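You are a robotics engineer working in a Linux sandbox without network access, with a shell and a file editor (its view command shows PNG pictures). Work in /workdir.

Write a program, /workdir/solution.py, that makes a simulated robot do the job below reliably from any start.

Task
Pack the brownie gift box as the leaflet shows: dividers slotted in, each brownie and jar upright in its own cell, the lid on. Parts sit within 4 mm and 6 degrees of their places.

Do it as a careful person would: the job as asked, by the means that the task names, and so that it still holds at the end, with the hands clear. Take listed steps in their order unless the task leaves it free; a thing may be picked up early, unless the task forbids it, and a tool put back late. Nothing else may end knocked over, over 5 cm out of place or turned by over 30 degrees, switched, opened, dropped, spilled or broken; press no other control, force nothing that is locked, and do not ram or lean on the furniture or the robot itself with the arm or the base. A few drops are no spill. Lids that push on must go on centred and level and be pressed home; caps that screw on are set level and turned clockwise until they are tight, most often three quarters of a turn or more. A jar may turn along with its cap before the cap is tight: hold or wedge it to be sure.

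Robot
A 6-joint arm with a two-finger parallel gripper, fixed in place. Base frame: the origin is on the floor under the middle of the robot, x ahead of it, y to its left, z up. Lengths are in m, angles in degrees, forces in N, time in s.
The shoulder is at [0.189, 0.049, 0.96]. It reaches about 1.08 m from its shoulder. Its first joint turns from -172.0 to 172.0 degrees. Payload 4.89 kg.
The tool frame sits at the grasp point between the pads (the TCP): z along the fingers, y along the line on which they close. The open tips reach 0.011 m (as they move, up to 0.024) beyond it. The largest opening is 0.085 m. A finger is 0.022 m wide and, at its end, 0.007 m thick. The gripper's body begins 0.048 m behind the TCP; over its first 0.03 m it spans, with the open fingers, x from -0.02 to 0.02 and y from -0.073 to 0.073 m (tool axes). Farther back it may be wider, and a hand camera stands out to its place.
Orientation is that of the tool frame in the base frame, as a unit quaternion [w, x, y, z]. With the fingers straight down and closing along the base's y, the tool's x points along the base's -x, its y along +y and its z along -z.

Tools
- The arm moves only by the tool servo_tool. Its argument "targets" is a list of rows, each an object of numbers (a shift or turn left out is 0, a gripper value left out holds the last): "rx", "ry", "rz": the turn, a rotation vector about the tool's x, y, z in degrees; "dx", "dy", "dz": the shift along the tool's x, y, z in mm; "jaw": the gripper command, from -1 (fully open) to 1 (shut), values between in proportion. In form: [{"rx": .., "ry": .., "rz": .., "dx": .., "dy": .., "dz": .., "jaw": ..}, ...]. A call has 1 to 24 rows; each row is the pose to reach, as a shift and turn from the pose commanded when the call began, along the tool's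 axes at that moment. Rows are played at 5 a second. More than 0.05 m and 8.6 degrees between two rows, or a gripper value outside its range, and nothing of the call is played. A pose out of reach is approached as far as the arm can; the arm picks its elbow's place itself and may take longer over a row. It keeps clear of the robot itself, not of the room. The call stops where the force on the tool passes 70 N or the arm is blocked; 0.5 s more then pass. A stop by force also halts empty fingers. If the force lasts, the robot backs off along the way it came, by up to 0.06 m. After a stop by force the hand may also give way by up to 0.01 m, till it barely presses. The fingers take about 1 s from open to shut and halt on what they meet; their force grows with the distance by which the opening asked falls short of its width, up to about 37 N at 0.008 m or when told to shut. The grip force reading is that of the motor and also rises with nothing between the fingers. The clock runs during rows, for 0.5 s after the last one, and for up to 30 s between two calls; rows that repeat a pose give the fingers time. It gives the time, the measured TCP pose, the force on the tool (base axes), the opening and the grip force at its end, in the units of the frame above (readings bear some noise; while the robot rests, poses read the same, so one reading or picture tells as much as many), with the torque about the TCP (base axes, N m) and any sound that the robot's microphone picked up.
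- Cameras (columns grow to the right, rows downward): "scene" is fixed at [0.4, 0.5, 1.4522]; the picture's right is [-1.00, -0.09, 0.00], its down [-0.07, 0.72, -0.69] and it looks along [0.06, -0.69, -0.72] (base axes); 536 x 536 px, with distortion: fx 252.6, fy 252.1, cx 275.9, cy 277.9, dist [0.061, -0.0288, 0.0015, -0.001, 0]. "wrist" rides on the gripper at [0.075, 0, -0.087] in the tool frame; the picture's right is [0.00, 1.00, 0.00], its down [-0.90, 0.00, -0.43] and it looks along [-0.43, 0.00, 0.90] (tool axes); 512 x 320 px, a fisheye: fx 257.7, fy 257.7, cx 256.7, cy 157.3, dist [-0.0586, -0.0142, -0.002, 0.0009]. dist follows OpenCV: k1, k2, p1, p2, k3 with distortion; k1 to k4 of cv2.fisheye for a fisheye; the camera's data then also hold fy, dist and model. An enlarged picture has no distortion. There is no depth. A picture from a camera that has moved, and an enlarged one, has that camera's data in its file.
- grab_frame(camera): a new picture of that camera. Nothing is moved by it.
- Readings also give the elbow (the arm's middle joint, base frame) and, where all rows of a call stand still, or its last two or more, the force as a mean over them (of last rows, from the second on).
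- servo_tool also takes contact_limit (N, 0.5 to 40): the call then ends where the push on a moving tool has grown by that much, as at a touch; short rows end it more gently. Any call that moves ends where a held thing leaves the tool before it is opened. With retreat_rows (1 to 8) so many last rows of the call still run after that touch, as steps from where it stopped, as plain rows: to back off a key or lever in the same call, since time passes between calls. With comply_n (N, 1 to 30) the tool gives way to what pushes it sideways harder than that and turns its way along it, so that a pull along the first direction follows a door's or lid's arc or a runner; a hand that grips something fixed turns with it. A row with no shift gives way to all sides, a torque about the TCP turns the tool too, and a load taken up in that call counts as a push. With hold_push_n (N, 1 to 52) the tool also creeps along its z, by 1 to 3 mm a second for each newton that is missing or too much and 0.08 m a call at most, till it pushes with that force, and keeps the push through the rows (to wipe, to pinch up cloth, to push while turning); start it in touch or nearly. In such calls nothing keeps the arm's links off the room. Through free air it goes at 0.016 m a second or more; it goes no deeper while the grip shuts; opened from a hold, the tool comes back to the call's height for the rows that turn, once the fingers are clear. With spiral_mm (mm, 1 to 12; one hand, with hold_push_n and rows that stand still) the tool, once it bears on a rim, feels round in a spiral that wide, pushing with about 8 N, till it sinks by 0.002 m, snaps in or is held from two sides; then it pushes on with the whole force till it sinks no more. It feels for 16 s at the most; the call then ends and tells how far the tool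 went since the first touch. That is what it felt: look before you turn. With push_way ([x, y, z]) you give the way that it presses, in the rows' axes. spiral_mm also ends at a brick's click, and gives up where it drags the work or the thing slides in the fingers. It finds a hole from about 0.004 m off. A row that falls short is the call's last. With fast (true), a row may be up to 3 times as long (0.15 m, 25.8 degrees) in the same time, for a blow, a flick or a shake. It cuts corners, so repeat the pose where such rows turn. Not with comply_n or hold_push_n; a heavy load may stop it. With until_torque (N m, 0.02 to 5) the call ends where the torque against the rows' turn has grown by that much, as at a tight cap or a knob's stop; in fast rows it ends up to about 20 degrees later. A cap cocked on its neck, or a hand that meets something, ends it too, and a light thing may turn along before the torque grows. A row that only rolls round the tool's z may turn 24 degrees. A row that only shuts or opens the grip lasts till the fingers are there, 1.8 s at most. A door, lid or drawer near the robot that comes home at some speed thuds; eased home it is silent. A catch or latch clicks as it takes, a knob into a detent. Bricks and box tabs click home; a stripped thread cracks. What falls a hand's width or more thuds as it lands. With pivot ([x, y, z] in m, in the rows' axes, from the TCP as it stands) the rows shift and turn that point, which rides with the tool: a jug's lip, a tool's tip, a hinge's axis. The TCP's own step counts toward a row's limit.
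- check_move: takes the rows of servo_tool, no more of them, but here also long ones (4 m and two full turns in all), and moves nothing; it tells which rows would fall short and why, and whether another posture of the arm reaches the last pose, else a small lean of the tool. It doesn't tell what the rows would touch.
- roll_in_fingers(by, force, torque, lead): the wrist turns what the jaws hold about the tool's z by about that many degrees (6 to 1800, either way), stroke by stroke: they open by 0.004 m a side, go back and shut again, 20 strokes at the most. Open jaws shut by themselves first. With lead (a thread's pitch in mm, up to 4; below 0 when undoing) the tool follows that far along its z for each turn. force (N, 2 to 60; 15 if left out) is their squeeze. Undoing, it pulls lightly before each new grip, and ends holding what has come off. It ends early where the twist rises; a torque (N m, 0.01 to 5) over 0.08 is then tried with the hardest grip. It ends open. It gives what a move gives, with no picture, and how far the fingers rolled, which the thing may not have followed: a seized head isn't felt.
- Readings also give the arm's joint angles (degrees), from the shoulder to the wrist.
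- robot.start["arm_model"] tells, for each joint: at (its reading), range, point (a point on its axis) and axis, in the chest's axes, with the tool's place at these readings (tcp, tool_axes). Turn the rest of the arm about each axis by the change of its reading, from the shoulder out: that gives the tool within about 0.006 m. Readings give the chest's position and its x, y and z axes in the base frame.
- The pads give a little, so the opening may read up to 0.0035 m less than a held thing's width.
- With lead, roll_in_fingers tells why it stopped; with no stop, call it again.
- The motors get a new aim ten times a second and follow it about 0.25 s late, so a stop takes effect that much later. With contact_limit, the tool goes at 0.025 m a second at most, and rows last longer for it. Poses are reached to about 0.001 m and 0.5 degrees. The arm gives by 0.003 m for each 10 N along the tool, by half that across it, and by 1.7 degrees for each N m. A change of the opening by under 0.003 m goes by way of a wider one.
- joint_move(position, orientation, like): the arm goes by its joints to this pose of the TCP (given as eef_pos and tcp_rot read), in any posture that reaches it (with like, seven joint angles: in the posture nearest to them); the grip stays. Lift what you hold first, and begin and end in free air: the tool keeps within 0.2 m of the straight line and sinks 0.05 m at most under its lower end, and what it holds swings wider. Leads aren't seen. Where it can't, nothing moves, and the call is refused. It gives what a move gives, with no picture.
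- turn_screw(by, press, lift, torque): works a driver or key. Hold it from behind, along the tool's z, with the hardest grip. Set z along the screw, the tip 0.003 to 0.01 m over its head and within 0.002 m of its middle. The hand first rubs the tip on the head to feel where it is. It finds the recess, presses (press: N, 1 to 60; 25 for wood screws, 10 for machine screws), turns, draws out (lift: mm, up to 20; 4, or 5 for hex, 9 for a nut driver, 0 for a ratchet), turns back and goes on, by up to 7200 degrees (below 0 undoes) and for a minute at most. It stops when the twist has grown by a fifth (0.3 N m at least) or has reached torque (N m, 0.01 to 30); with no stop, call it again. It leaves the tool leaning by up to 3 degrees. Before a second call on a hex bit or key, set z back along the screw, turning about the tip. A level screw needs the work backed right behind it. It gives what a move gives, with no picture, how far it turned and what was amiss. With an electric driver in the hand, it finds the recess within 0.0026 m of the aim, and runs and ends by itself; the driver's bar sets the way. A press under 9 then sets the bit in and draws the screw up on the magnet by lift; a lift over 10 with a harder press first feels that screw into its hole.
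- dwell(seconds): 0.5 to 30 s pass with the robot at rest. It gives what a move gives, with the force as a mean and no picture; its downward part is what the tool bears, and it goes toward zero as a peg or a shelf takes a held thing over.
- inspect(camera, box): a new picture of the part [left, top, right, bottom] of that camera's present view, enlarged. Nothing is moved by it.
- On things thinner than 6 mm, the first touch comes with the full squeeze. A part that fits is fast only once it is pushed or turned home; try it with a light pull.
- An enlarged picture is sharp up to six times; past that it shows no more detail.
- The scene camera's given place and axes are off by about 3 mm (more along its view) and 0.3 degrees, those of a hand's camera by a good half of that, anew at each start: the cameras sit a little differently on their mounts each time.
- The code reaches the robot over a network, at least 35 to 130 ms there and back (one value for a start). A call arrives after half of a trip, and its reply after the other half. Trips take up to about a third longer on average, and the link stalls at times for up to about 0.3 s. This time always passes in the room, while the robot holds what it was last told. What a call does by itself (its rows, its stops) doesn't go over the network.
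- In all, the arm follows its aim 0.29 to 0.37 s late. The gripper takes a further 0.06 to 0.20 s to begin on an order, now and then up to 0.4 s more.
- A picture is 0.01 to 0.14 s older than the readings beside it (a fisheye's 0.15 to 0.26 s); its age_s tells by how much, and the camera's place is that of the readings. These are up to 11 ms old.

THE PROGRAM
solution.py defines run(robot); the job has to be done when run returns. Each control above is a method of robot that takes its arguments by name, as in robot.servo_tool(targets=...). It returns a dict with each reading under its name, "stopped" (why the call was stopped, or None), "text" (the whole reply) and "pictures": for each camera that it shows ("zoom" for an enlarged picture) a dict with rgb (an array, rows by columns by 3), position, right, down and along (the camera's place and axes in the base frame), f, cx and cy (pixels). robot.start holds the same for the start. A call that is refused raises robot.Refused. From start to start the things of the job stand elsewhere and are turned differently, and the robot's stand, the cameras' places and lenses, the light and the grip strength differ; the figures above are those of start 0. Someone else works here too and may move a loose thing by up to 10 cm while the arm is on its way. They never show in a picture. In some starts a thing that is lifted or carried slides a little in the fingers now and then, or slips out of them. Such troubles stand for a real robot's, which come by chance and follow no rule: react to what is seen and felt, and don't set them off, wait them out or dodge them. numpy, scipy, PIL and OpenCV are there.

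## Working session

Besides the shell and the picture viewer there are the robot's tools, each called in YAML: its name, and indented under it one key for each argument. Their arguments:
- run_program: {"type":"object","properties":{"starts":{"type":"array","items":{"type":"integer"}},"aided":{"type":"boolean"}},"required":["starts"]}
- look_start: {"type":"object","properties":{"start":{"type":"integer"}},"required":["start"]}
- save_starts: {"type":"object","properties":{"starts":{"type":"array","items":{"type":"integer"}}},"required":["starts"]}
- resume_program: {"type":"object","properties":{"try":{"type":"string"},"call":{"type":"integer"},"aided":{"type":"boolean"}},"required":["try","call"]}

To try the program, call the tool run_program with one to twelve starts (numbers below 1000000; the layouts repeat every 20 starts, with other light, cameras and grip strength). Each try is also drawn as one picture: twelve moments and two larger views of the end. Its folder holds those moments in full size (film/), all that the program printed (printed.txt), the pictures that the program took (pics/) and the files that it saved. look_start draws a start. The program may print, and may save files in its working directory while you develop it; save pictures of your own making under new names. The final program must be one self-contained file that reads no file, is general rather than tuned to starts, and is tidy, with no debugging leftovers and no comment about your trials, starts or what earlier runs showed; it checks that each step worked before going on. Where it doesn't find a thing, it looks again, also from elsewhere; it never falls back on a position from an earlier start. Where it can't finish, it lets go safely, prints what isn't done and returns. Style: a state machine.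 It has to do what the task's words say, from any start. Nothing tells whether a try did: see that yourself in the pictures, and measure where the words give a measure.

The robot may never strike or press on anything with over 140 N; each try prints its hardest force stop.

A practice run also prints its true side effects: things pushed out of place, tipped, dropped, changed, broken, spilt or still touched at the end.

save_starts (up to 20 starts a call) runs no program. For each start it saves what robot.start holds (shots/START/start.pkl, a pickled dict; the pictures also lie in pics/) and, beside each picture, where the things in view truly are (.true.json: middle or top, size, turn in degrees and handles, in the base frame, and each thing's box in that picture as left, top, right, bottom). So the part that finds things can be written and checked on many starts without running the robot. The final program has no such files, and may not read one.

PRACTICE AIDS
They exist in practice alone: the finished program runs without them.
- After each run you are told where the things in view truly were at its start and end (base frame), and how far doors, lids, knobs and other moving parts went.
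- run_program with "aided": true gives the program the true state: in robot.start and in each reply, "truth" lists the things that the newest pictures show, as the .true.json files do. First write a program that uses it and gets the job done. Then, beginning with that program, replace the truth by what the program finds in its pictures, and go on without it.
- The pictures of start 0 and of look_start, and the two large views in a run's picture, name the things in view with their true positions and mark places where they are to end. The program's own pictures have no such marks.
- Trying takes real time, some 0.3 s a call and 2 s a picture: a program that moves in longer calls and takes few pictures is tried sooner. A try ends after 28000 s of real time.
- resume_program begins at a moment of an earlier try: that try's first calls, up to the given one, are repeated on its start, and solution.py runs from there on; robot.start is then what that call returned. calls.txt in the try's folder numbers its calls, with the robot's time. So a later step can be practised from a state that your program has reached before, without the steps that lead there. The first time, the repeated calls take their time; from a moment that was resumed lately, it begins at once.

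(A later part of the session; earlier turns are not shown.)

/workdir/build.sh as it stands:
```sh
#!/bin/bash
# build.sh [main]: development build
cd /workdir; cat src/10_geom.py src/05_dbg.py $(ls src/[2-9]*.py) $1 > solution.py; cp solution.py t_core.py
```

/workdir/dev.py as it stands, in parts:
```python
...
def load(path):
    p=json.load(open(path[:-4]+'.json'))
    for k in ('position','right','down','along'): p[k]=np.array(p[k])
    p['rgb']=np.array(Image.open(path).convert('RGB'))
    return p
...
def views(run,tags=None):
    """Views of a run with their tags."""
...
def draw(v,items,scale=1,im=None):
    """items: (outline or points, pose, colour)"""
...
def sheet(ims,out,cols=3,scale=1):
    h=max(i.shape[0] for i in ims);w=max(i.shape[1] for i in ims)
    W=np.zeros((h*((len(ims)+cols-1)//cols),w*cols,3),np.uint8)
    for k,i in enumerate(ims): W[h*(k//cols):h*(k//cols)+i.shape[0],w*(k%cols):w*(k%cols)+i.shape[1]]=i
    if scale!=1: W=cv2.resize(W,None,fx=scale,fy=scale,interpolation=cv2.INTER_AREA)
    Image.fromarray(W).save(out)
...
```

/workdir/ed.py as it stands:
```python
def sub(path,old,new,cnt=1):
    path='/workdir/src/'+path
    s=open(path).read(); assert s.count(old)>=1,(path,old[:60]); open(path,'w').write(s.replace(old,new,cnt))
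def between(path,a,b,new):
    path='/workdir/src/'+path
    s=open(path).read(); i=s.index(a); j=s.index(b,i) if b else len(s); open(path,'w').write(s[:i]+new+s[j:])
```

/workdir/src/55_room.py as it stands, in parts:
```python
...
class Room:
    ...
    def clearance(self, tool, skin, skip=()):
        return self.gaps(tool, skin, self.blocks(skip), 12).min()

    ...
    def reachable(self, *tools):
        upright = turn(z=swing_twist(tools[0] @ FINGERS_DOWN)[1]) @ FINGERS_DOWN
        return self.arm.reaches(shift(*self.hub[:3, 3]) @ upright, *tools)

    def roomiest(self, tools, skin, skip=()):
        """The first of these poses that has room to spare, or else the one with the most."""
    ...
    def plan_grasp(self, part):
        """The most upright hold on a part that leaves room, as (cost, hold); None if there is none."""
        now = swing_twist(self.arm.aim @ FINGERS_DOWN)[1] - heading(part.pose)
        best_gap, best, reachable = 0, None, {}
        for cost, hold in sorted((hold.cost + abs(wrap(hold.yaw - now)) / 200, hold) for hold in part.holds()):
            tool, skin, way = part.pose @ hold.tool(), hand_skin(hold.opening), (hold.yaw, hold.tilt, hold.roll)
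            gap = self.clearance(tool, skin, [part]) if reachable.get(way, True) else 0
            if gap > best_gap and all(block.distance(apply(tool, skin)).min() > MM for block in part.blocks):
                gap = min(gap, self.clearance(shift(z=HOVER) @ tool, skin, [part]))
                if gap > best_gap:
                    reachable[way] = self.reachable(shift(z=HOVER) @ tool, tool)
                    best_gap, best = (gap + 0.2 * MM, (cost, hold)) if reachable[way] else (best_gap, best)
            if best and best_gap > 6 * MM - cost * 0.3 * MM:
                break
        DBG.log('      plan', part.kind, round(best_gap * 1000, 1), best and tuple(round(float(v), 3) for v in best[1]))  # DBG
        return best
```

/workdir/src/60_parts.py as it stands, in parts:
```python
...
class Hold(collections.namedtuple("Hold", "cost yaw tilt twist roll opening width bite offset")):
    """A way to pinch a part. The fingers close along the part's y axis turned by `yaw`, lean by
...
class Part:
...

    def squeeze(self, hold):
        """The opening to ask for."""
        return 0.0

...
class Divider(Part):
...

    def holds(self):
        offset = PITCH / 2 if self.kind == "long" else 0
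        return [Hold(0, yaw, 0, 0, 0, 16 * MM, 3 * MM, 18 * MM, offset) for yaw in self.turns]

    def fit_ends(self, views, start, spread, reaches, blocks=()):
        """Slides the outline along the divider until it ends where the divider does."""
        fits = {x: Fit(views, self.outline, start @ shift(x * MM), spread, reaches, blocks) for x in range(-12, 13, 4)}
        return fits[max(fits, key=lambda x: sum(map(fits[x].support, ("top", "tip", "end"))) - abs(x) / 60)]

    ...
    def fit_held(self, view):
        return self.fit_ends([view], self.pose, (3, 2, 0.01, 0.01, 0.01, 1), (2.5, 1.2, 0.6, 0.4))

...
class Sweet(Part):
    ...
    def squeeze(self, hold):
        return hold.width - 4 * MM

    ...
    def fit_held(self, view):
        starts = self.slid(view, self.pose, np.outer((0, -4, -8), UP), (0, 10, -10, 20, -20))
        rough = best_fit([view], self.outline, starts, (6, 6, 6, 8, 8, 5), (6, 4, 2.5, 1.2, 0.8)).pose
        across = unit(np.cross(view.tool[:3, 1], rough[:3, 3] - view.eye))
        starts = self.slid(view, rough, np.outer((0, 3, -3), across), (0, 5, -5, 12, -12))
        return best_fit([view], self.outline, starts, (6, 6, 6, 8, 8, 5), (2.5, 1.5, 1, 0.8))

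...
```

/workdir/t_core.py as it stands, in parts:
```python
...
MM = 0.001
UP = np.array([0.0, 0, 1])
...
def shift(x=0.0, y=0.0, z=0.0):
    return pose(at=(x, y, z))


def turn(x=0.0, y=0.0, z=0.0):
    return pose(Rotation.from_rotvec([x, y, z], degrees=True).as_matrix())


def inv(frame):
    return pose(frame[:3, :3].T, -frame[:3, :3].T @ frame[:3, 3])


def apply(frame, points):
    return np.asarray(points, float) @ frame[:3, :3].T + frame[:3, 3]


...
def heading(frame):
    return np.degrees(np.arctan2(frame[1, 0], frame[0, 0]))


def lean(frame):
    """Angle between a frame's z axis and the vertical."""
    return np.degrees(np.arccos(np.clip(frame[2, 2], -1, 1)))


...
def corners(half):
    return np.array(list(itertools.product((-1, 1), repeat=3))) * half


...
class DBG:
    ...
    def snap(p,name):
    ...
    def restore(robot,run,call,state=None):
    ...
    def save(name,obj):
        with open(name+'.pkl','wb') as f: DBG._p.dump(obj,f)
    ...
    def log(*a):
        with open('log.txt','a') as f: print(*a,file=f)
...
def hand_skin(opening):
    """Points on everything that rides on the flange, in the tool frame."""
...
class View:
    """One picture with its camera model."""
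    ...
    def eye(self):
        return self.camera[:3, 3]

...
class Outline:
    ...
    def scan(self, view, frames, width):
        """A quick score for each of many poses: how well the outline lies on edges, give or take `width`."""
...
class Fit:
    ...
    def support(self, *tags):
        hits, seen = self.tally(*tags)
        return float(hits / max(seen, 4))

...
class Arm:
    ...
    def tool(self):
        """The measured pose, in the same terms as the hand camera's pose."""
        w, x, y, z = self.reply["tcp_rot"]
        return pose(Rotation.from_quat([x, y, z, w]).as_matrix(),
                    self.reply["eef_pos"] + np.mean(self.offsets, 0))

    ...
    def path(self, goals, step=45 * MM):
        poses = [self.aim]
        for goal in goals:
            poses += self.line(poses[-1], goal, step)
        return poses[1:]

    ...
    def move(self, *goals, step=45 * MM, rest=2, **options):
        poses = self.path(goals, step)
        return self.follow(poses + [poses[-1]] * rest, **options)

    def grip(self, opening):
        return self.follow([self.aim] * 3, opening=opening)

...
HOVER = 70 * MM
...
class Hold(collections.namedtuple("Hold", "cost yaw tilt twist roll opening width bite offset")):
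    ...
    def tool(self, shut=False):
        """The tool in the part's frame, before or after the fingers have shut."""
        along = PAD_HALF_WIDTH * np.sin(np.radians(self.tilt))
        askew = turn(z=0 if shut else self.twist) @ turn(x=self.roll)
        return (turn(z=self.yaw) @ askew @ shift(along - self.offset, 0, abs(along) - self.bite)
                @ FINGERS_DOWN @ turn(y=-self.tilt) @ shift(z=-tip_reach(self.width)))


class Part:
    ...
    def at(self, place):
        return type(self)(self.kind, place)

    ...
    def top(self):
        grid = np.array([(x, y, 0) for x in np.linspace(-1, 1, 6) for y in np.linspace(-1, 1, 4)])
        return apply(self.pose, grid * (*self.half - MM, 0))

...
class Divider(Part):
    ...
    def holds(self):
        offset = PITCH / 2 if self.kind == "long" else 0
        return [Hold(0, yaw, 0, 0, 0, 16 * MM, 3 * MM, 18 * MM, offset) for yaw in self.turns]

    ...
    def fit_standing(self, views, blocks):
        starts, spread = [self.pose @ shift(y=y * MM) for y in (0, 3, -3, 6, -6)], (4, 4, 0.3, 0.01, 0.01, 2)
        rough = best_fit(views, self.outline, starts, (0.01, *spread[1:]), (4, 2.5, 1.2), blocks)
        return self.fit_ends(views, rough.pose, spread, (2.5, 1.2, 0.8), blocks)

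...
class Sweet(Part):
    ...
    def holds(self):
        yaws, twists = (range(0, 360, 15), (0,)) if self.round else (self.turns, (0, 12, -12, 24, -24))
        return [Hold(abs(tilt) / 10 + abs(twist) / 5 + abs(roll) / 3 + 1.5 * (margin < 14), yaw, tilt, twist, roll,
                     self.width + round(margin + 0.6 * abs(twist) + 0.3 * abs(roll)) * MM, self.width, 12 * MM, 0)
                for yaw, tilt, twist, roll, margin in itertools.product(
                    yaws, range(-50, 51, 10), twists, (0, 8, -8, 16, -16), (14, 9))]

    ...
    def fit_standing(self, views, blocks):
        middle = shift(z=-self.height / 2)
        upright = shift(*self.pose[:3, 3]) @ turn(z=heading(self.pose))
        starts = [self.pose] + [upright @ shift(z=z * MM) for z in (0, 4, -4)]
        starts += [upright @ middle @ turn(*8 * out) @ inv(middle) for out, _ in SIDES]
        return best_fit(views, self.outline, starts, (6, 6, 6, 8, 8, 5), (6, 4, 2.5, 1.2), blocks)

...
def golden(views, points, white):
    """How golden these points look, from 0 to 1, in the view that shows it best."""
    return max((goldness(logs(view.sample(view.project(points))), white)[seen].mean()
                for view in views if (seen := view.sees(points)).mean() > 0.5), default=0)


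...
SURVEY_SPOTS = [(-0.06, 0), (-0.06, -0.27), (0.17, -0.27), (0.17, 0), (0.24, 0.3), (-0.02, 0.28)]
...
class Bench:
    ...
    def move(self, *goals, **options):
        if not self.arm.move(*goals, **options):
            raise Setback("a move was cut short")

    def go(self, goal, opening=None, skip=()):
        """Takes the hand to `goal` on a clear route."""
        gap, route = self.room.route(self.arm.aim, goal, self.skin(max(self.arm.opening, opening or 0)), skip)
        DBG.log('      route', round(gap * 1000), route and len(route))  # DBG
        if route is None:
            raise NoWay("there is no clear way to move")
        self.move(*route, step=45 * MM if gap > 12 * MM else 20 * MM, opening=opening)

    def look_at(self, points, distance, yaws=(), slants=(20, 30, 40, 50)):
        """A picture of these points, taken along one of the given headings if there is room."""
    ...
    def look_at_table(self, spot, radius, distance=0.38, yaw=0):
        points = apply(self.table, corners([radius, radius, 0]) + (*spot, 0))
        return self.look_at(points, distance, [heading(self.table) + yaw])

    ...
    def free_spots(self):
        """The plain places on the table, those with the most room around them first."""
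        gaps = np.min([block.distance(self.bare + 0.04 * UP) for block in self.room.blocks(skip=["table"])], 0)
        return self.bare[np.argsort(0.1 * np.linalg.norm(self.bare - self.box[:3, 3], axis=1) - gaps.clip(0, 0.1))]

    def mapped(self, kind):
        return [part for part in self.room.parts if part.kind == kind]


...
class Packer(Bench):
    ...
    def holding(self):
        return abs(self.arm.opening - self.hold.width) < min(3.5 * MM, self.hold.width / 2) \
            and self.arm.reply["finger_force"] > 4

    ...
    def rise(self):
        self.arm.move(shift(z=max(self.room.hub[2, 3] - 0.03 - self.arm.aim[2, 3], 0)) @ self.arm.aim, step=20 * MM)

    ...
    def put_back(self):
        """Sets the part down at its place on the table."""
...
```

```bash
cd /workdir && cat > t_j.py <<'E'
from dev import *; import t_core as C; from t_core import *
import sys
ims=[]
for run,n,kind in (('014_start66',25,'short'),('014_start68',13,'long'),('014_start68',27,'short'),('014_start74',13,'long'),('014_start76',25,'short'),('021_start103',24,'short'),('022_start80',22,'short'),('022_start97',13,'long')):
    v,=views('runs/'+run,(n,))
    d=Divider(kind,np.eye(4)); h=d.holds()[0]
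    P=shift(z=-HOVER)@v.tool@inv(h.tool()); P=shift(*P[:3,3])@turn(z=heading(P))
    fit=d.at(P).fit_standing([v],[])
    print(run,n,round(fit.support('top'),2),round(fit.support('end'),2),DBG.P(inv(P)@fit.pose))
    ims.append(draw(v,[(d.outline,fit.pose,(255,0,0))],2)[:,320:704])
sheet(ims,'v/a.png',4,.9)
E
python3 t_j.py
```

```text
014_start66 25 0.97 0.89 [0.1 1.2 0. ] [ 0.  -0.  -0.7]
014_start68 13 0.48 0.1 [-1.4 -1.7  0. ] [ 0.   0.  -0.8]
014_start68 27 0.93 0.94 [ 2.9 -1.7  0.1] [-0.   0.   0.7]
014_start74 13 0.39 0.1 [-7.5 -0.4  0. ] [-0.   0.   0.1]
014_start76 25 0.48 0.2 [1.1 3.3 0. ] [0.  0.  1.9]
021_start103 24 0.58 0.72 [6.5 1.3 0. ] [ 0.   0.  -1.5]
022_start80 22 0.95 0.84 [-0.6 -2.  -0. ] [ 0.  -0.   0.6]
022_start97 13 0.35 0.57 [-4.   0.4 -0. ] [-0.   0.   0.1]
```

View /workdir/v/a.png

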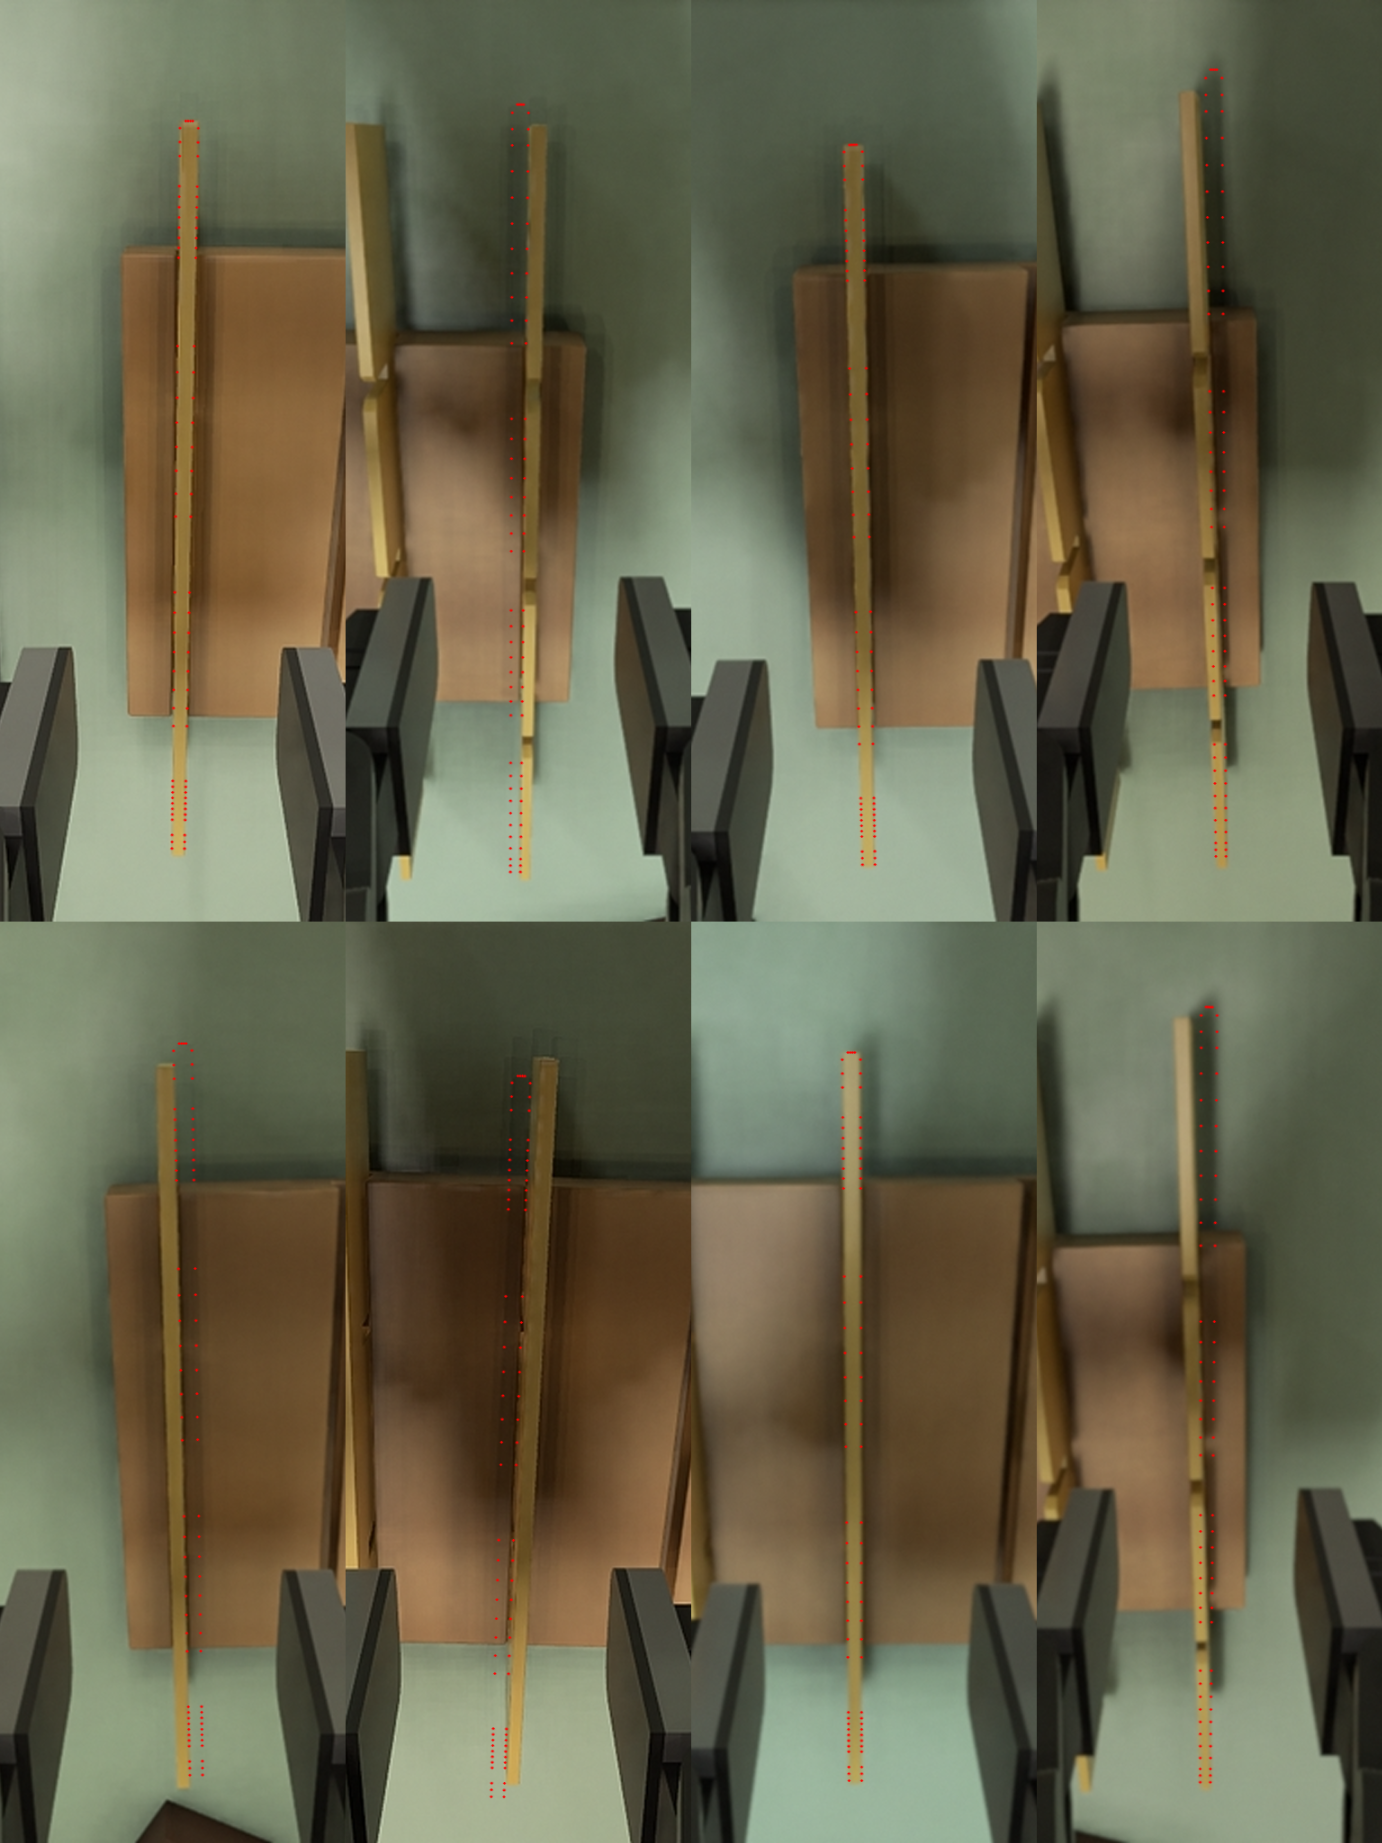

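```bash
cd /workdir && cat > t_j0.py <<'E'
# collect divider locate views
from dev import *; from t_core import *
import sys,re,os
out=[]
for run in sorted(glob.glob('runs/01[34]*')+glob.glob('runs/02*')):
    if not os.path.exists(run+'/views.pkl'): continue
    L=open(run+'/log.txt').read().split('\n'); want={}
    for i,l in enumerate(L):
        m=re.match(r'\s+view (\d+) locate',l)
        if m and (k:=re.match(r'\s+remeasure (long|short)',L[i+1])): want[int(m.group(1))]=k.group(1)
    if not want: continue
    for v in views(run,tuple(want)):
        out.append((run,v.n,want[v.n],v.meta,v.rgb))
pickle.dump(out,open('v/divloc.pkl','wb')); print(len(out))
E
python3 t_j0.py
cat > t_j.py <<'E'
from dev import *; from t_core import *
import time
D=pickle.load(open('v/divloc.pkl','rb')); rng=np.random.default_rng(0); R=[]; t0=time.time()
for run,n,kind,m,rgb in D:
    v=View(dict(m['pic'],rgb=rgb),m['correction'],m['opening'])
    d=Divider(kind,np.eye(4)); h=d.holds()[0]
    P=shift(z=-HOVER)@v.tool@inv(h.tool()); P=shift(*P[:2,3],0.78)@turn(z=heading(P))
    res=[]
    for k in range(2):
        Q=P@shift(0,rng.normal()*.002*k,0)@turn(z=rng.normal()*1*k)
        fit=d.at(Q).fit_standing([v],[]); res.append((fit.support('top'),fit.support('end'),fit.pose))
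    e=inv(res[0][2])@res[1][2]
    R.append((res[0][0],res[1][0],res[0][1]))
    if min(res[0][0],res[1][0])<.8 or abs(e[0,3])>.002: print(run,n,kind,np.round(R[-1],2),DBG.P(e))
print(np.percentile(R,[0,2,10,50],axis=0),time.time()-t0)
E
python3 - <<'E'
from ed import *
between('60_parts.py','''    def fit_standing(self, views, blocks):
        starts, spread = [self.pose @ shift(y=y * MM)''','''    def fit_held(self, view):
        return self.fit_ends''','''    def fit_standing(self, views, blocks):
        starts = [self.pose @ shift(y=y * MM) @ turn(z=yaw) for y in np.arange(-9, 9.1) for yaw in np.arange(-5, 5.1, 0.5)]
        rough = starts[np.argmax(sum(self.outline.scan(view, starts, MM) for view in views))]
        return self.fit_ends(views, rough, (4, 1, 0.3, 0.01, 0.01, 0.5), (1.5, 1.2, 0.8), blocks)

''')
E
./build.sh; python3 t_j.py
```

```text
159
runs/013_start41 13 long [0.97 0.97 0.98] [ 2.2  0.  -0. ] [ 0. -0. -0.]
runs/013_start44 18 long [0.69 0.75 0.96] [0.  0.2 0. ] [-0.   0.  -0.2]
runs/014_start68 13 long [0.94 0.95 0.  ] [-4.  -0.1 -0. ] [-0.  -0.   0.1]
runs/014_start68 18 long [0.79 0.79 0.82] [-0.  0.  0.] [-0. -0.  0.]
runs/014_start74 13 long [0.68 0.68 0.65] [-0.  0.  0.] [-0. -0.  0.]
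runs/014_start74 16 long [0.66 0.66 0.72] [0. 0. 0.] [-0. -0.  0.]
runs/014_start74 19 short [0.59 0.57 0.76] [-0. -0. -0.] [ 0. -0.  0.]
runs/021_start103 21 short [0.82 0.75 0.99] [-0.  -0.1  0. ] [ 0.  -0.  -0.2]
runs/021_start103 24 short [0.56 0.55 1.  ] [-0.  -0.3  0. ] [ 0.  -0.  -0.2]
runs/021_start84 22 short [0.7  0.5  0.93] [ 0.1 -1.8 -0. ] [-0.   0.   1.6]
runs/022_start80 25 short [0.78 0.78 0.79] [-0.  0. -0.] [-0.  0.  0.]
runs/022_start97 13 long [0.9  0.89 0.  ] [-2.1  0.   0. ] [-0.  0.  0.]
runs/022_start97 15 long [0.66 0.69 0.  ] [-0.  0.  0.] [-0. -0. -0.]
runs/022_start97 19 long [0.71 0.71 0.  ] [ 0.2 -0.  -0. ] [0. 0. 0.]
runs/022_start97 21 long [0.67 0.68 0.65] [0. 0. 0.] [-0. -0. -0.]
runs/022_start97 23 long [0.64 0.64 0.67] [ 0.  0. -0.] [ 0.  0. -0.]
runs/022_start97 27 long [0.69 0.69 0.  ] [0.1 0.  0. ] [-0.  0.  0.]
[[0.56161857 0.50008559 0.        ]
 [0.65595546 0.64263342 0.        ]
 [0.88433834 0.88310618 0.        ]
 [0.94953978 0.95024556 0.89175653]] 34.58049917221069
```

```bash
cd /workdir && cat > t_j2.py <<'E'
from dev import *; from t_core import *
D=pickle.load(open('v/divloc.pkl','rb')); ims=[]
for run,n,kind,m,rgb in D:
    if (run[5:],n) not in (('014_start74',13),('014_start74',19),('021_start103',24),('021_start84',22),('022_start97',15),('022_start97',21),('013_start44',18),('022_start80',25)): continue
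    v=View(dict(m['pic'],rgb=rgb),m['correction'],m['opening'])
    d=Divider(kind,np.eye(4)); h=d.holds()[0]
    P=shift(z=-HOVER)@v.tool@inv(h.tool()); P=shift(*P[:2,3],0.78)@turn(z=heading(P))
    fit=d.at(P).fit_standing([v],[]); print(run,n,round(fit.support('top'),2),round(fit.support('end'),2),round(golden([v],d.at(fit.pose).top(),np.array([0,0.])),2))
    ims.append(draw(v,[(d.outline,fit.pose,(255,0,0))],2)[:,400:624])
sheet(ims,'v/a.png',8,.9)
E
python3 t_j2.py
```

```text
runs/013_start44 18 0.69 0.96 0.99
runs/014_start74 13 0.68 0.65 0.96
runs/014_start74 19 0.59 0.76 1.0
runs/021_start103 24 0.56 1.0 0.99
runs/021_start84 22 0.7 0.93 1.0
runs/022_start80 25 0.78 0.79 0.95
runs/022_start97 15 0.66 0.0 0.81
runs/022_start97 21 0.67 0.65 0.86
```

View /workdir/v/a.png

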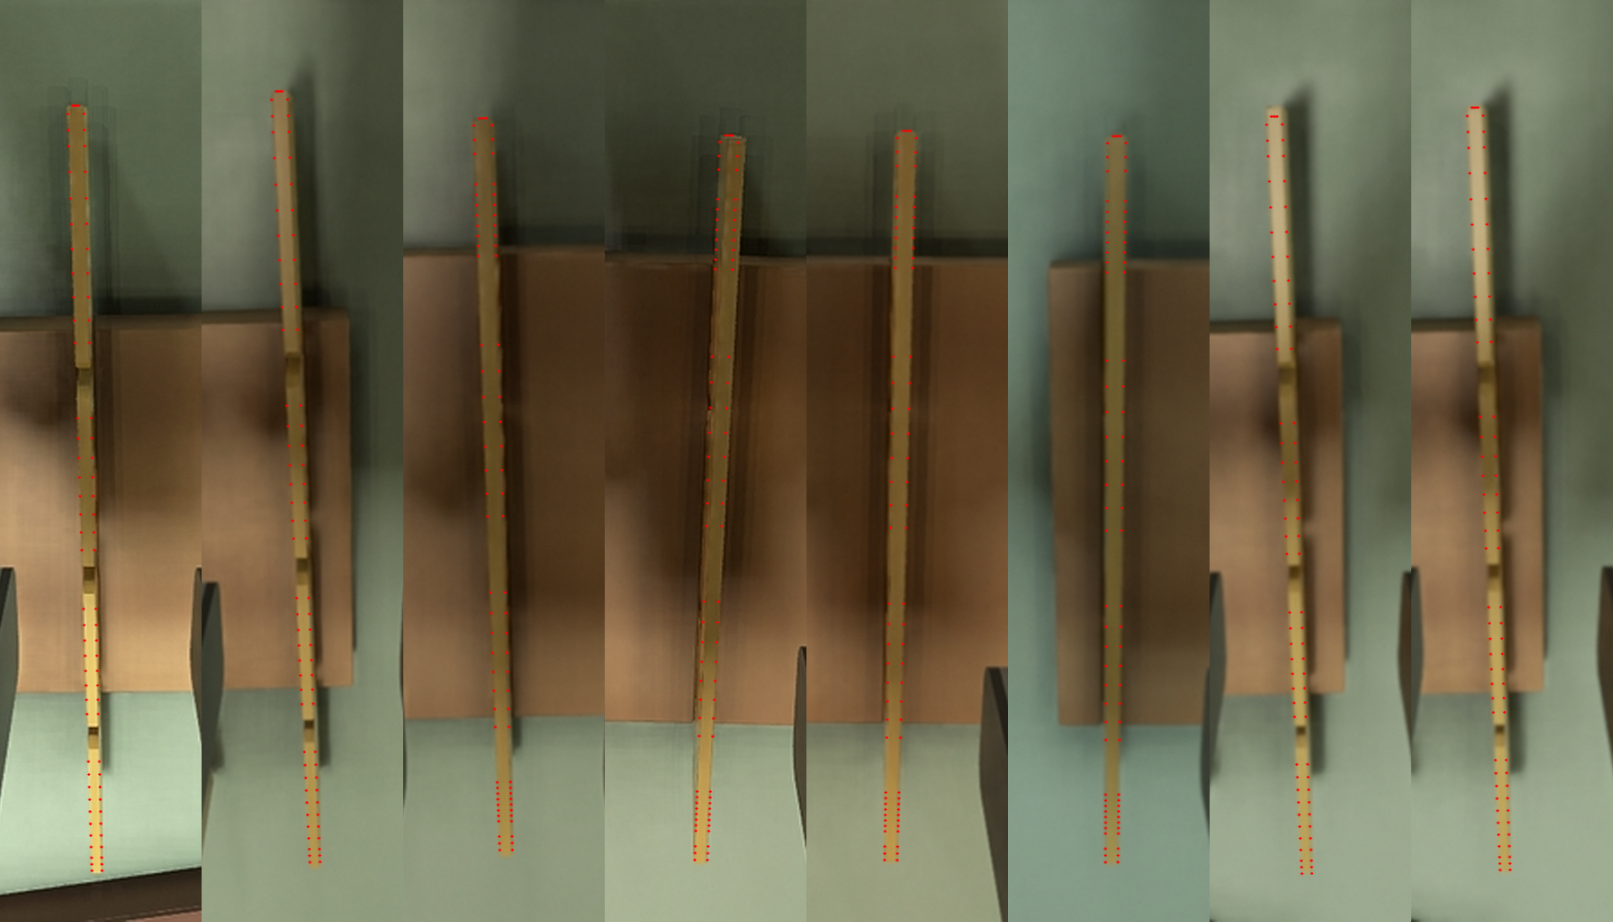

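```bash
cd /workdir && grep -l "Not done" runs/01[2-4]*/printed.txt runs/02*/printed.txt; for r in runs/01[2-4]* runs/02*; do grep -H -E "SETBACK.*(left the tool|leaves|no longer|slip|not seen in|is gone)" $r/log.txt | cut -c1-170; done | head -40; grep -h -o "stopped in row [0-9]*: .\{0,60\}" runs/01[2-4]*/log.txt runs/02*/log.txt | sed 's/[0-9.]\+/N/g' | sort | uniq -c | sort -rn | head
```

```text
runs/012_start21/printed.txt
runs/012_start24/printed.txt
runs/012_start26/printed.txt
runs/012_start38/printed.txt
runs/013_start41/printed.txt
runs/014_start63/printed.txt
runs/014_start68/printed.txt
runs/021_start77/printed.txt
runs/021_start82/printed.txt
runs/021_start83/printed.txt
runs/021_start85/printed.txt
runs/021_start87/printed.txt
runs/022_start97/printed.txt
runs/012_start26/log.txt:SETBACK 112.6 align long the part is not seen in the fingers None [ 23. -24. 113.]
runs/013_start44/log.txt:SETBACK 129.6 align long the part is not seen in the fingers None [ 26.   0. 111.]
runs/013_start44/log.txt:SETBACK 145.4 align long the part is not seen in the fingers None [ 26.   1. 110.]
runs/013_start44/log.txt:SETBACK 192.4 align short the part is not seen in the fingers None [ 21.   3. 115.]
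runs/013_start44/log.txt:SETBACK 272.7 align short the part is not seen in the fingers None [ 26.  52. 111.]
runs/013_start47/log.txt:SETBACK 116.6 align long the part is not seen in the fingers None [ 24.   0. 109.]
runs/013_start47/log.txt:SETBACK 188.1 align short the part is not seen in the fingers None [ 25. -48. 111.]
runs/013_start58/log.txt:SETBACK 200.5 align short the part is not seen in the fingers None [ 25.  52. 111.]
runs/014_start71/log.txt:SETBACK 227.6 align jar the part is not seen in the fingers None [  0.  26. 115.]
    142 stopped in row N: the force on the tool changed by as much as was asked; the c
     10 stopped in row N: the held thing left the tool; the commanded pose is now the 
      3 stopped in row N: the held thi [-N N N]
      3 stopped in row N: the force on [N N N]
      3 stopped in row N: the force on [-N  N  N]
      2 stopped in row N: the force on [ N N N]
      2 stopped in row N: the force on [ N  N N]
      2 stopped in row N: the force on [ -N -N  N]
      1 stopped in row N: the held thi [N N N]
      1 stopped in row N: the held thi [-N -N  N]
```

```bash
cd /workdir && grep -H "left the tool" runs/01[0-4]*/log.txt runs/02*/log.txt | cut -c1-130; for r in runs/012_start{21,24,26,38} runs/013_start41 runs/014_start63 runs/014_start68; do echo $r; grep SETBACK $r/log.txt | cut -c9-110 | head -3; done; ls runs/014_start68/ runs/014_start68/film
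```

```text
runs/010_start13/log.txt:    t343.3 n5 [ 760.4 -195.8  845.3] err[ 0.4 -0.4  0.2] F[-0.7, 0.8, 0.1] T[0.02, -0.01, 0.0] w37.2 g0.0
runs/010_start13/log.txt:    t386.6 n5 [ 766.3 -294.9  850.2] err[ 0.8  0.2 -0.4] F[-0.5, -0.4, 0.2] T[-0.01, 0.02, -0.01] w36.8 g
runs/011_start13/log.txt:    t505.2 n6 [ 765.6 -294.4  855.4] err[ 0.1 -0.5  0.3] F[0.1, 0.2, 0.0] T[-0.03, -0.01, 0.0] w36.6 g0.0
runs/012_start21/log.txt:    t355.4 n12 [ 774.  -562.9  853.8] err[  64.1 -353.2    0.6] F[-0.1, -0.6, 0.3] T[0.0, -0.05, 0.02] w3
runs/012_start24/log.txt:    t520.3 n11 [ 734.1 -135.2  854.5] err[ 24.5 -69.6   3.6] F[0.4, 1.4, 2.1] T[-0.14, -0.03, 0.02] w37.6
runs/012_start26/log.txt:    t141.2 n6 [611.1  58.8 855.6] err[-1.8  0.8 -0.9] F[1.7, 0.2, -0.7] T[0.03, -0.04, 0.02] w0.1 g32.0  
runs/014_start66/log.txt:    t427.7 n5 [ 548.9 -585.4  856.2] err[-0.3 -0.5 -0.8] F[0.2, -0.2, 0.1] T[-0.01, -0.03, -0.01] w36.9 g
runs/014_start68/log.txt:    t426.2 n13 [ 631.9 -108.2  848.9] err[-29.9 -44.5  -1.7] F[0.3, 0.2, -0.6] T[-0.07, 0.02, 0.02] w37.3
runs/014_start69/log.txt:    t164.2 n5 [629.3 126.9 856.3] err[-1.   2.1  0.2] F[-0.5, 0.3, 0.3] T[0.0, -0.02, 0.01] w0.0 g33.9   
runs/014_start72/log.txt:    t499.5 n24 [ 400.3 -145.   850.2] err[-64.9 -73.   -0.6] F[0.7, -0.1, -0.2] T[-0.04, 0.0, -0.01] w37.
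runs/021_start103/log.txt:    t122.5 n6 [ 482.5 -153.8  855.5] err[ 0.7 -0.3 -0.8] F[-0.1, -0.2, -0.2] T[0.03, 0.0, 0.01] w0.1 g26
runs/021_start103/log.txt:    t670.9 n13 [ 649.5 -414.2  855.5] err[351.8  11.9  -2.2] F[-0.6, 0.3, -0.3] T[-0.02, -0.03, 0.04] w0
runs/021_start93/log.txt:    t306.6 n5 [ 605.8 -508.6  857.9] err[-0.6  1.   0.2] F[0.7, -0.5, -0.4] T[0.02, -0.01, 0.01] w34.6 g0
runs/012_start21
86.5 insert long the part did not go in stopped in row 9: the force on [-25.  22.  84.]
355.4 carry toffee a move was cut short stopped in row 1: the held thi [  70. -421.  114.]
637.1 grasp lid the fingers did not close on the part None [310. 267.  44.]
runs/012_start24
85.5 insert long the part did not go in stopped in row 8: the force on [-24.  30.  87.]
123.3 insert long the part did not go in stopped in row 8: the force on [26. 22. 63.]
133.4 insert long the part did not go in stopped in row 8: the force on [26. 24. 62.]
runs/012_start26
112.6 align long the part is not seen in the fingers None [ 23. -24. 113.]
141.2 grasp short a move was cut short stopped in row 6: the held thi [-48. 249. 115.]
226.8 search short the part is nowhere to be seen None [-51. 280. 240.]
runs/012_start38
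168.7 insert short the part did not go in stopped in row 7: the force on [ -2. -50.  85.]
204.0 insert short the part did not go in stopped in row 7: the force on [ 1. 50. 85.]
281.6 search jar the part is nowhere to be seen None [-52. 280. 239.]
runs/013_start41
382.2 grasp toffee the fingers did not close on the part None [-61. 295.  42.]
559.1 insert raspberry the part did not go in stopped in row 3: the force on [-53. -74.  90.]
588.4 check raspberry the part is not in its place None [-50. -66. 150.]
runs/014_start63
232.5 grasp jar the fingers did not close on the part None [-154. -118.   44.]
237.7 search jar a move was cut short None [-164. -119.  149.]
240.3 search jar a move was cut short None [-164. -119.  150.]
runs/014_start68
70.5 locate long the part is not where it was None [-25. 360. 117.]
349.9 confirm toffee the part has turned in the fingers None [-48. -25.  67.]
362.6 confirm toffee the part has turned in the fingers None [-47. -25.  68.]
runs/014_start68/:
box.pkl
calls.txt
film
film.png
log.txt
pics
printed.txt
solution.py
views.pkl

runs/014_start68/film:
00_0s.png
01_26s.png
02_79s.png
03_102s.png
04_128s.png
05_165s.png
06_222s.png
07_280s.png
08_350s.png
09_441s.png
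10_575s.png
11_710s.png
```

```bash
cd /workdir && grep -n -A12 "left the tool" runs/014_start68/log.txt | cut -c1-150 | head -30; cat > t_k.py <<'E'
from dev import *; from t_core import *
import sys,re
run=sys.argv[1]; L=open(run+'/log.txt').read(); i=L.index('left the tool'); ns=[int(x) for x in re.findall(r'view (\d+) ',L[i:])][:int(sys.argv[2])]
sheet([v.rgb for v in views(run,tuple(ns))],'v/a.png',3)
print(ns)
E
python3 t_k.py runs/014_start68 3
```

```text
520:    t426.2 n13 [ 631.9 -108.2  848.9] err[-29.9 -44.5  -1.7] F[0.3, 0.2, -0.6] T[-0.07, 0.02, 0.02] w37.3 g0.0   stopped in row 10: the held thing
521-SETBACK 426.2 carry toffee a move was cut short stopped in row 10: the held th [-30.  32. 110.]
522-recover toffee
523-    t427.8 n3 [ 631.3 -110.4  849.5] err[-0.6 -2.2  0.6] F[0.11, 0.04, 0.14] T[0.01, 0.01, -0.02] w55.2 g0.1    
524-    t429.1 n3 [ 631.3 -110.4  855.8] err[-0.6 -2.2  1. ] F[-0.19, 0.13, -0.15] T[-0.01, -0.01, -0.02] w55.2 g0.0    
525-search toffee
526-      route 20 1
527-    t433.6 n18 [ 611.9 -111.1  942.8] err[-0.5 -0.7  0.8] F[0.04, 0.05, -0.13] T[-0.03, 0.01, 0.01] w85.2 g0.1    
528-    view 60 search
529-      remeasure blondie 0.63 0.98 [ 0.5 -2.1 -1.8] [ 2.7 -0.1  0. ] z 0.0032 lean 2.0
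530-      remeasure pistachio 0.77 0.87 [-3.1 -0.2  3.1] [-1.7 -2.1 -0.7] z 0.0031 lean 4.3
531-      shape 0.95 None [ 0.503 -0.19   0.771] 0.66 1.0
532-      route 20 1
[60, 61, 62]
```

View /workdir/v/a.png

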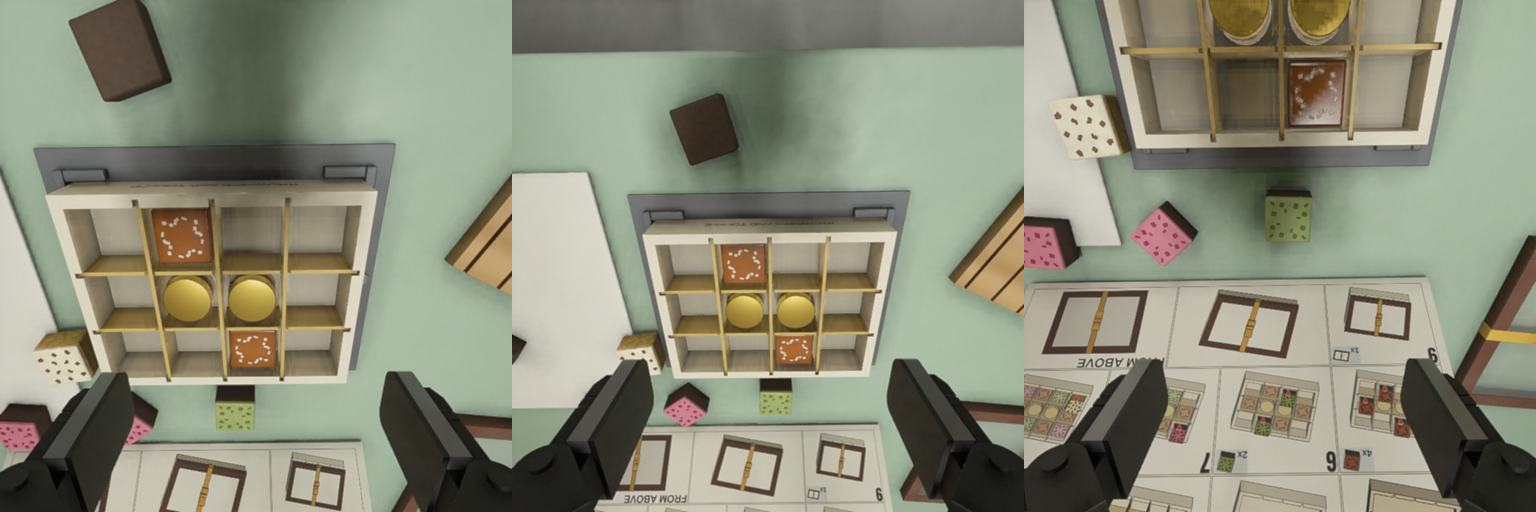

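```bash
cd /workdir && python3 - <<'E'
from ed import *
between('60_parts.py','''    def holds(self):
        yaws, twists = (range(0, 360, 15)''','''    def squeeze(self, hold):
        return hold.width - 4''','''    def resting(self, spot, attitude):
        """The pose in which the sweet rests on this spot, upright or on a side."""
        tall = self.width if abs(attitude[2, 2]) < 0.5 else self.height
        return shift(*spot + tall / 2 * UP) @ attitude @ shift(z=self.height / 2)

    def holds(self):
        yaws, twists = (range(0, 360, 15), (0,)) if self.round else (self.turns, (0, 12, -12, 24, -24))
        yaws = [yaw for yaw in yaws if abs((self.pose @ turn(z=yaw))[2, 1]) < 0.25]
        if lean(self.pose) > 135:
            return [Hold(abs(tilt - 135) / 10, yaw, side * tilt, 0, 0, self.width + 14 * MM, self.width, self.height, 0)
                    for yaw in yaws for tilt in (125, 135, 145) for side in (1, -1)]
        return [Hold(abs(tilt) / 10 + abs(twist) / 5 + abs(roll) / 3 + 1.5 * (margin < 14), yaw, tilt, twist, roll,
                     self.width + round(margin + 0.6 * abs(twist) + 0.3 * abs(roll)) * MM, self.width, 12 * MM, 0)
                for yaw, tilt, twist, roll, margin in itertools.product(
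                    yaws, range(-50, 51, 10), twists, (0, 8, -8, 16, -16), (14, 9))]

''')
sub('55_room.py','''if reachable.get(way, True) else 0''','''if reachable.get(way, lean(tool) > 122) else 0''')
E
cat > main_stage.py <<'E'


def run(robot):
    p, state = DBG.restore(robot, RUN, CALL)
    out = []
    def take(part, hold):
        tool = part.pose @ hold.tool()
        p.go(shift(z=HOVER) @ tool, hold.opening); p.go(shift(z=25 * MM) @ tool, hold.opening, skip=[part])
        p.move(tool, contact_limit=6); p.arm.grip(part.squeeze(hold)); p.hold = hold
        print('take', part.kind, p.holding(), p.arm.opening, end='; ')
        p.room.parts.remove(part); p.load = part.at(inv(hold.tool(shut=True)))
        p.move(shift(z=20 * MM) @ p.arm.aim, shift(z=HOVER) @ p.arm.aim, step=25 * MM, rest=0)
    def put(tip):
        hold = p.hold; skin = hand_skin(hold.opening)
        att = turn(z=hold.yaw) @ turn(y=tip) @ turn(z=-hold.yaw)
        tools = [p.load.resting(spot, turn(z=yaw) @ att) @ inv(p.load.pose) for spot in p.free_spots()[:40:4] for yaw in range(0, 360, 45)]
        tools = [t for t in tools if lean(t) > 120]
        tool = p.room.roomiest(tools, skin, ["table"])
        p.part = p.load.at(tool @ p.load.pose); p.put_back(); return p.part
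    def shoot(part):
        c = apply(part.pose, (0, 0, -part.height / 2)); DBG.tag = 'stage'
        pts = c + corners([.06, .06, 0]); ns = []
        for yaw in (-45, 45):
            p.look_at(pts, 0.24, [heading(p.table) + yaw]); ns.append(DBG.n)
        out.append((part.kind, part.pose, ns, [(type(q).__name__, q.kind, q.pose) for q in p.room.parts if q is not part])); DBG.save('stage', out)
    def best(part, holds):
        holds = [h for h in holds if lean(part.pose @ h.tool()) > 122]
        holds.sort(key=lambda h: -p.room.clearance(part.pose @ h.tool(), hand_skin(h.opening), [part]))
        return next(h for h in holds if p.room.reachable(part.pose @ h.tool())), p.room.clearance(part.pose @ holds[0].tool(), hand_skin(holds[0].opening), [part])
    for kind, times in KINDS:
        try:
            opts = [(*best(q, [Hold(0, yaw, t, 0, 0, q.width + .014, q.width, .014, 0) for yaw in q.turns for t in (45, -45)]), q) for q in p.mapped(kind)]
            hold, gap, part = max(opts, key=lambda o: o[1]); print(kind, gap)
            take(part, hold); part = put(-90 * np.sign(hold.tilt)); shoot(part)
            if times > 1:
                hold, gap = best(part, [Hold(0, yaw, t, 0, 0, part.width + .022, part.width, part.height - .005, 0) for yaw in part.turns for t in (135, -135) if abs((part.pose @ turn(z=yaw))[2, 1]) < .2])
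                take(part, hold); part = put(180); shoot(part)
        except Setback as e:
            print('setback', e); p.load = None; p.arm.grip(.06); p.rise()
    DBG.tag = 'sv'
    for spot in SURVEY_SPOTS: p.look_at_table(spot, .19, .34)
    DBG.snap(p, 'locate')
E
grep -m1 "^locate jar" runs/022_start105/log.txt; grep -m1 "^locate jar" runs/022_start107/log.txt;  grep -m1 "^locate jar" runs/022_start102/log.txt; sed -n 1,3p runs/022_start105/calls.txt; wc -l runs/022_start105/calls.txt; grep "#" runs/022_start105/log.txt | tail -1
```

```text
locate jar #156
locate jar #164
locate jar #156
1 3.6 s check_move
2 6.3 s servo_tool
3 6.3 s inspect
505 runs/022_start105/calls.txt
finish  #505
```

```bash
cd /workdir && (cat main_stage.py; echo "RUN, CALL, KINDS = '022_start105', 156, [('jar',1),('jar',2),('toffee',1),('blondie',1),('raspberry',2),('blondie',2)]") > /tmp/m.py && sed -i "s/for q in p.mapped(kind)\]/for q in p.mapped(kind) if lean(q.pose) < 30]/" main_stage.py /tmp/m.py && ./build.sh /tmp/m.py && python3 -c "
import t_core as C
p,s=C.DBG.restore(None,'022_start105',156); print(s, len(p.room.parts))"; rm -f start.pkl box.pkl log.txt
```

```text
<bound method Packer.locate of <t_core.Packer object at 0x7f8a89284ad0>> 12
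```

resume_program:
  try: "022_start105"
  call: 156

```text
start 105: the program crashed; ended at 222 s after 9 calls; force stops 0; side effects: gb jar1 is still touched; picture: runs/023_start105/film.png
truly, at the start (base frame, m): long gold divider middle [0.491, 0.219, 0.762], turned 4.0 degrees; long gold divider middle [0.493, 0.183, 0.762], turned 4.0 degrees; short gold divider middle [0.496, 0.147, 0.762], turned 4.0 degrees; short gold divider middle [0.499, 0.111, 0.762], turned 4.0 degrees; short gold divider middle [0.502, 0.076, 0.762], turned 4.0 degrees; toffee sauce jar middle [0.534, -0.497, 0.763], turned -89.0 degrees; toffee sauce jar middle [0.517, -0.378, 0.763], turned 58.0 degrees; toffee brownie middle [0.398, -0.382, 0.755], turned -39.0 degrees; toffee brownie middle [0.401, -0.276, 0.755], turned -98.0 degrees; toffee brownie middle [0.395, -0.205, 0.755], turned -66.0 degrees; toffee brownie middle [0.592, -0.576, 0.755], turned 97.0 degrees; pistachio brownie middle [0.509, -0.569, 0.755], turned 18.0 degrees; pistachio brownie middle [0.383, -0.472, 0.755], turned -24.0 degrees; raspberry brownie middle [0.703, -0.567, 0.755], turned -156.0 degrees; raspberry brownie middle [0.638, -0.479, 0.761], turned 76.0 degrees; blondie middle [0.84, -0.483, 0.755], turned 25.0 degrees
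truly, at the end (base frame, m): long gold divider middle [0.535, -0.14, 0.765], turned 90.0 degrees; long gold divider middle [0.585, -0.139, 0.765], turned 90.0 degrees; short gold divider middle [0.56, -0.139, 0.765], turned 0.0 degrees; short gold divider middle [0.561, -0.19, 0.765], turned 0.0 degrees; short gold divider middle [0.56, -0.09, 0.765], turned 1.0 degrees; toffee sauce jar middle [0.534, -0.497, 0.763], turned -89.0 degrees; toffee sauce jar middle [0.518, -0.378, 0.832], turned 58.0 degrees; toffee brownie middle [0.398, -0.382, 0.755], turned -39.0 degrees; toffee brownie middle [0.401, -0.276, 0.755], turned -98.0 degrees; toffee brownie middle [0.395, -0.205, 0.755], turned -66.0 degrees; toffee brownie middle [0.592, -0.576, 0.755], turned 97.0 degrees; pistachio brownie middle [0.509, -0.569, 0.755], turned 18.0 degrees; pistachio brownie middle [0.383, -0.472, 0.755], turned -24.0 degrees; raspberry brownie middle [0.703, -0.567, 0.755], turned -156.0 degrees; raspberry brownie middle [0.638, -0.479, 0.761], turned 76.0 degrees; blondie middle [0.84, -0.483, 0.755], turned 25.0 degrees
jar 0.02651301364213145
take jar True 0.038; Traceback (most recent call last):
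  File "<frozen runpy>", line 203, in _run_module_as_main
  File "<frozen runpy>", line 88, in _run_code
  File "solution.py", line 1928, in run
    take(part, hold); part = put(-90 * np.sign(hold.tilt)); shoot(part)
                             ~~~^^^^^^^^^^^^^^^^^^^^^^^^^^
  File "solution.py", line 1912, in put
    tool = p.room.roomiest(tools, skin, ["table"])
  File "solution.py", line 872, in roomiest
    best_gap, best = 0, tools[0]
                        ~~~~~^^^
IndexError: list index out of range
```

```bash
cd /workdir && sed -i "s/put(-90 \* np.sign/put(90 * np.sign/" main_stage.py /tmp/m.py && ./build.sh /tmp/m.py
```

```text
(no output)
```

resume_program:
  try: "022_start105"
  call: 156

```text
start 105: the program crashed; ended at 426 s after 156 calls; force stops 0; side effects: none; picture: runs/024_start105/film.png
truly, at the start (base frame, m): long gold divider middle [0.491, 0.219, 0.762], turned 4.0 degrees; long gold divider middle [0.493, 0.183, 0.762], turned 4.0 degrees; short gold divider middle [0.496, 0.147, 0.762], turned 4.0 degrees; short gold divider middle [0.499, 0.111, 0.762], turned 4.0 degrees; short gold divider middle [0.502, 0.076, 0.762], turned 4.0 degrees; toffee sauce jar middle [0.534, -0.497, 0.763], turned -89.0 degrees; toffee sauce jar middle [0.517, -0.378, 0.763], turned 58.0 degrees; toffee brownie middle [0.398, -0.382, 0.755], turned -39.0 degrees; toffee brownie middle [0.401, -0.276, 0.755], turned -98.0 degrees; toffee brownie middle [0.395, -0.205, 0.755], turned -66.0 degrees; toffee brownie middle [0.592, -0.576, 0.755], turned 97.0 degrees; pistachio brownie middle [0.509, -0.569, 0.755], turned 18.0 degrees; pistachio brownie middle [0.383, -0.472, 0.755], turned -24.0 degrees; raspberry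 brownie middle [0.703, -0.567, 0.755], turned -156.0 degrees; raspberry brownie middle [0.638, -0.479, 0.761], turned 76.0 degrees; blondie middle [0.84, -0.483, 0.755], turned 25.0 degrees
truly, at the end (base frame, m): 
jar 0.02651301364213145
take jar True 0.038; jar 0.025835725753653244
take jar True 0.0382; take jar True 0.0387; toffee 0.018057881438646745
take toffee True 0.0409; blondie 0.02331299318813131
take blondie True 0.0414; raspberry 0.024521885849844067
take raspberry True 0.0409; Traceback (most recent call last):
  File "<frozen runpy>", line 203, in _run_module_as_main
  File "<frozen runpy>", line 88, in _run_code
  File "solution.py", line 1930, in run
    hold, gap = best(part, [Hold(0, yaw, t, 0, 0, part.width + .022, part.width, part.height - .005, 0) for yaw in part.turns for t in (135, -135) if abs((part.pose @ turn(z=yaw))[2, 1]) < .2])
                ~~~~^^^^^^^^^^^^^^^^^^^^^^^^^^^^^^^^^^^^^^^^^^^^^^^^^^^^^^^^^^^^^^^^^^^^^^^^^^^^^^^^^^^^^^^^^^^^^^^^^^^^^^^^^^^^^^^^^^^^^^^^^^^^^^^^^^^^^^^^^^^^^^^^^^^^^^^^^^^^^^^^^^^^^^^^^^^^^
  File "solution.py", line 1923, in best
    return next(h for h in holds if p.room.reachable(part.pose @ h.tool())), p.room.clearance(part.pose @ holds[0].tool(), hand_skin(holds[0].opening), [part])
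           ~~~~^^^^^^^^^^^^^^^^^^^^^^^^^^^^^^^^^^^^^^^^^^^^^^^^^^^^^^^^^^^^
StopIteration
```

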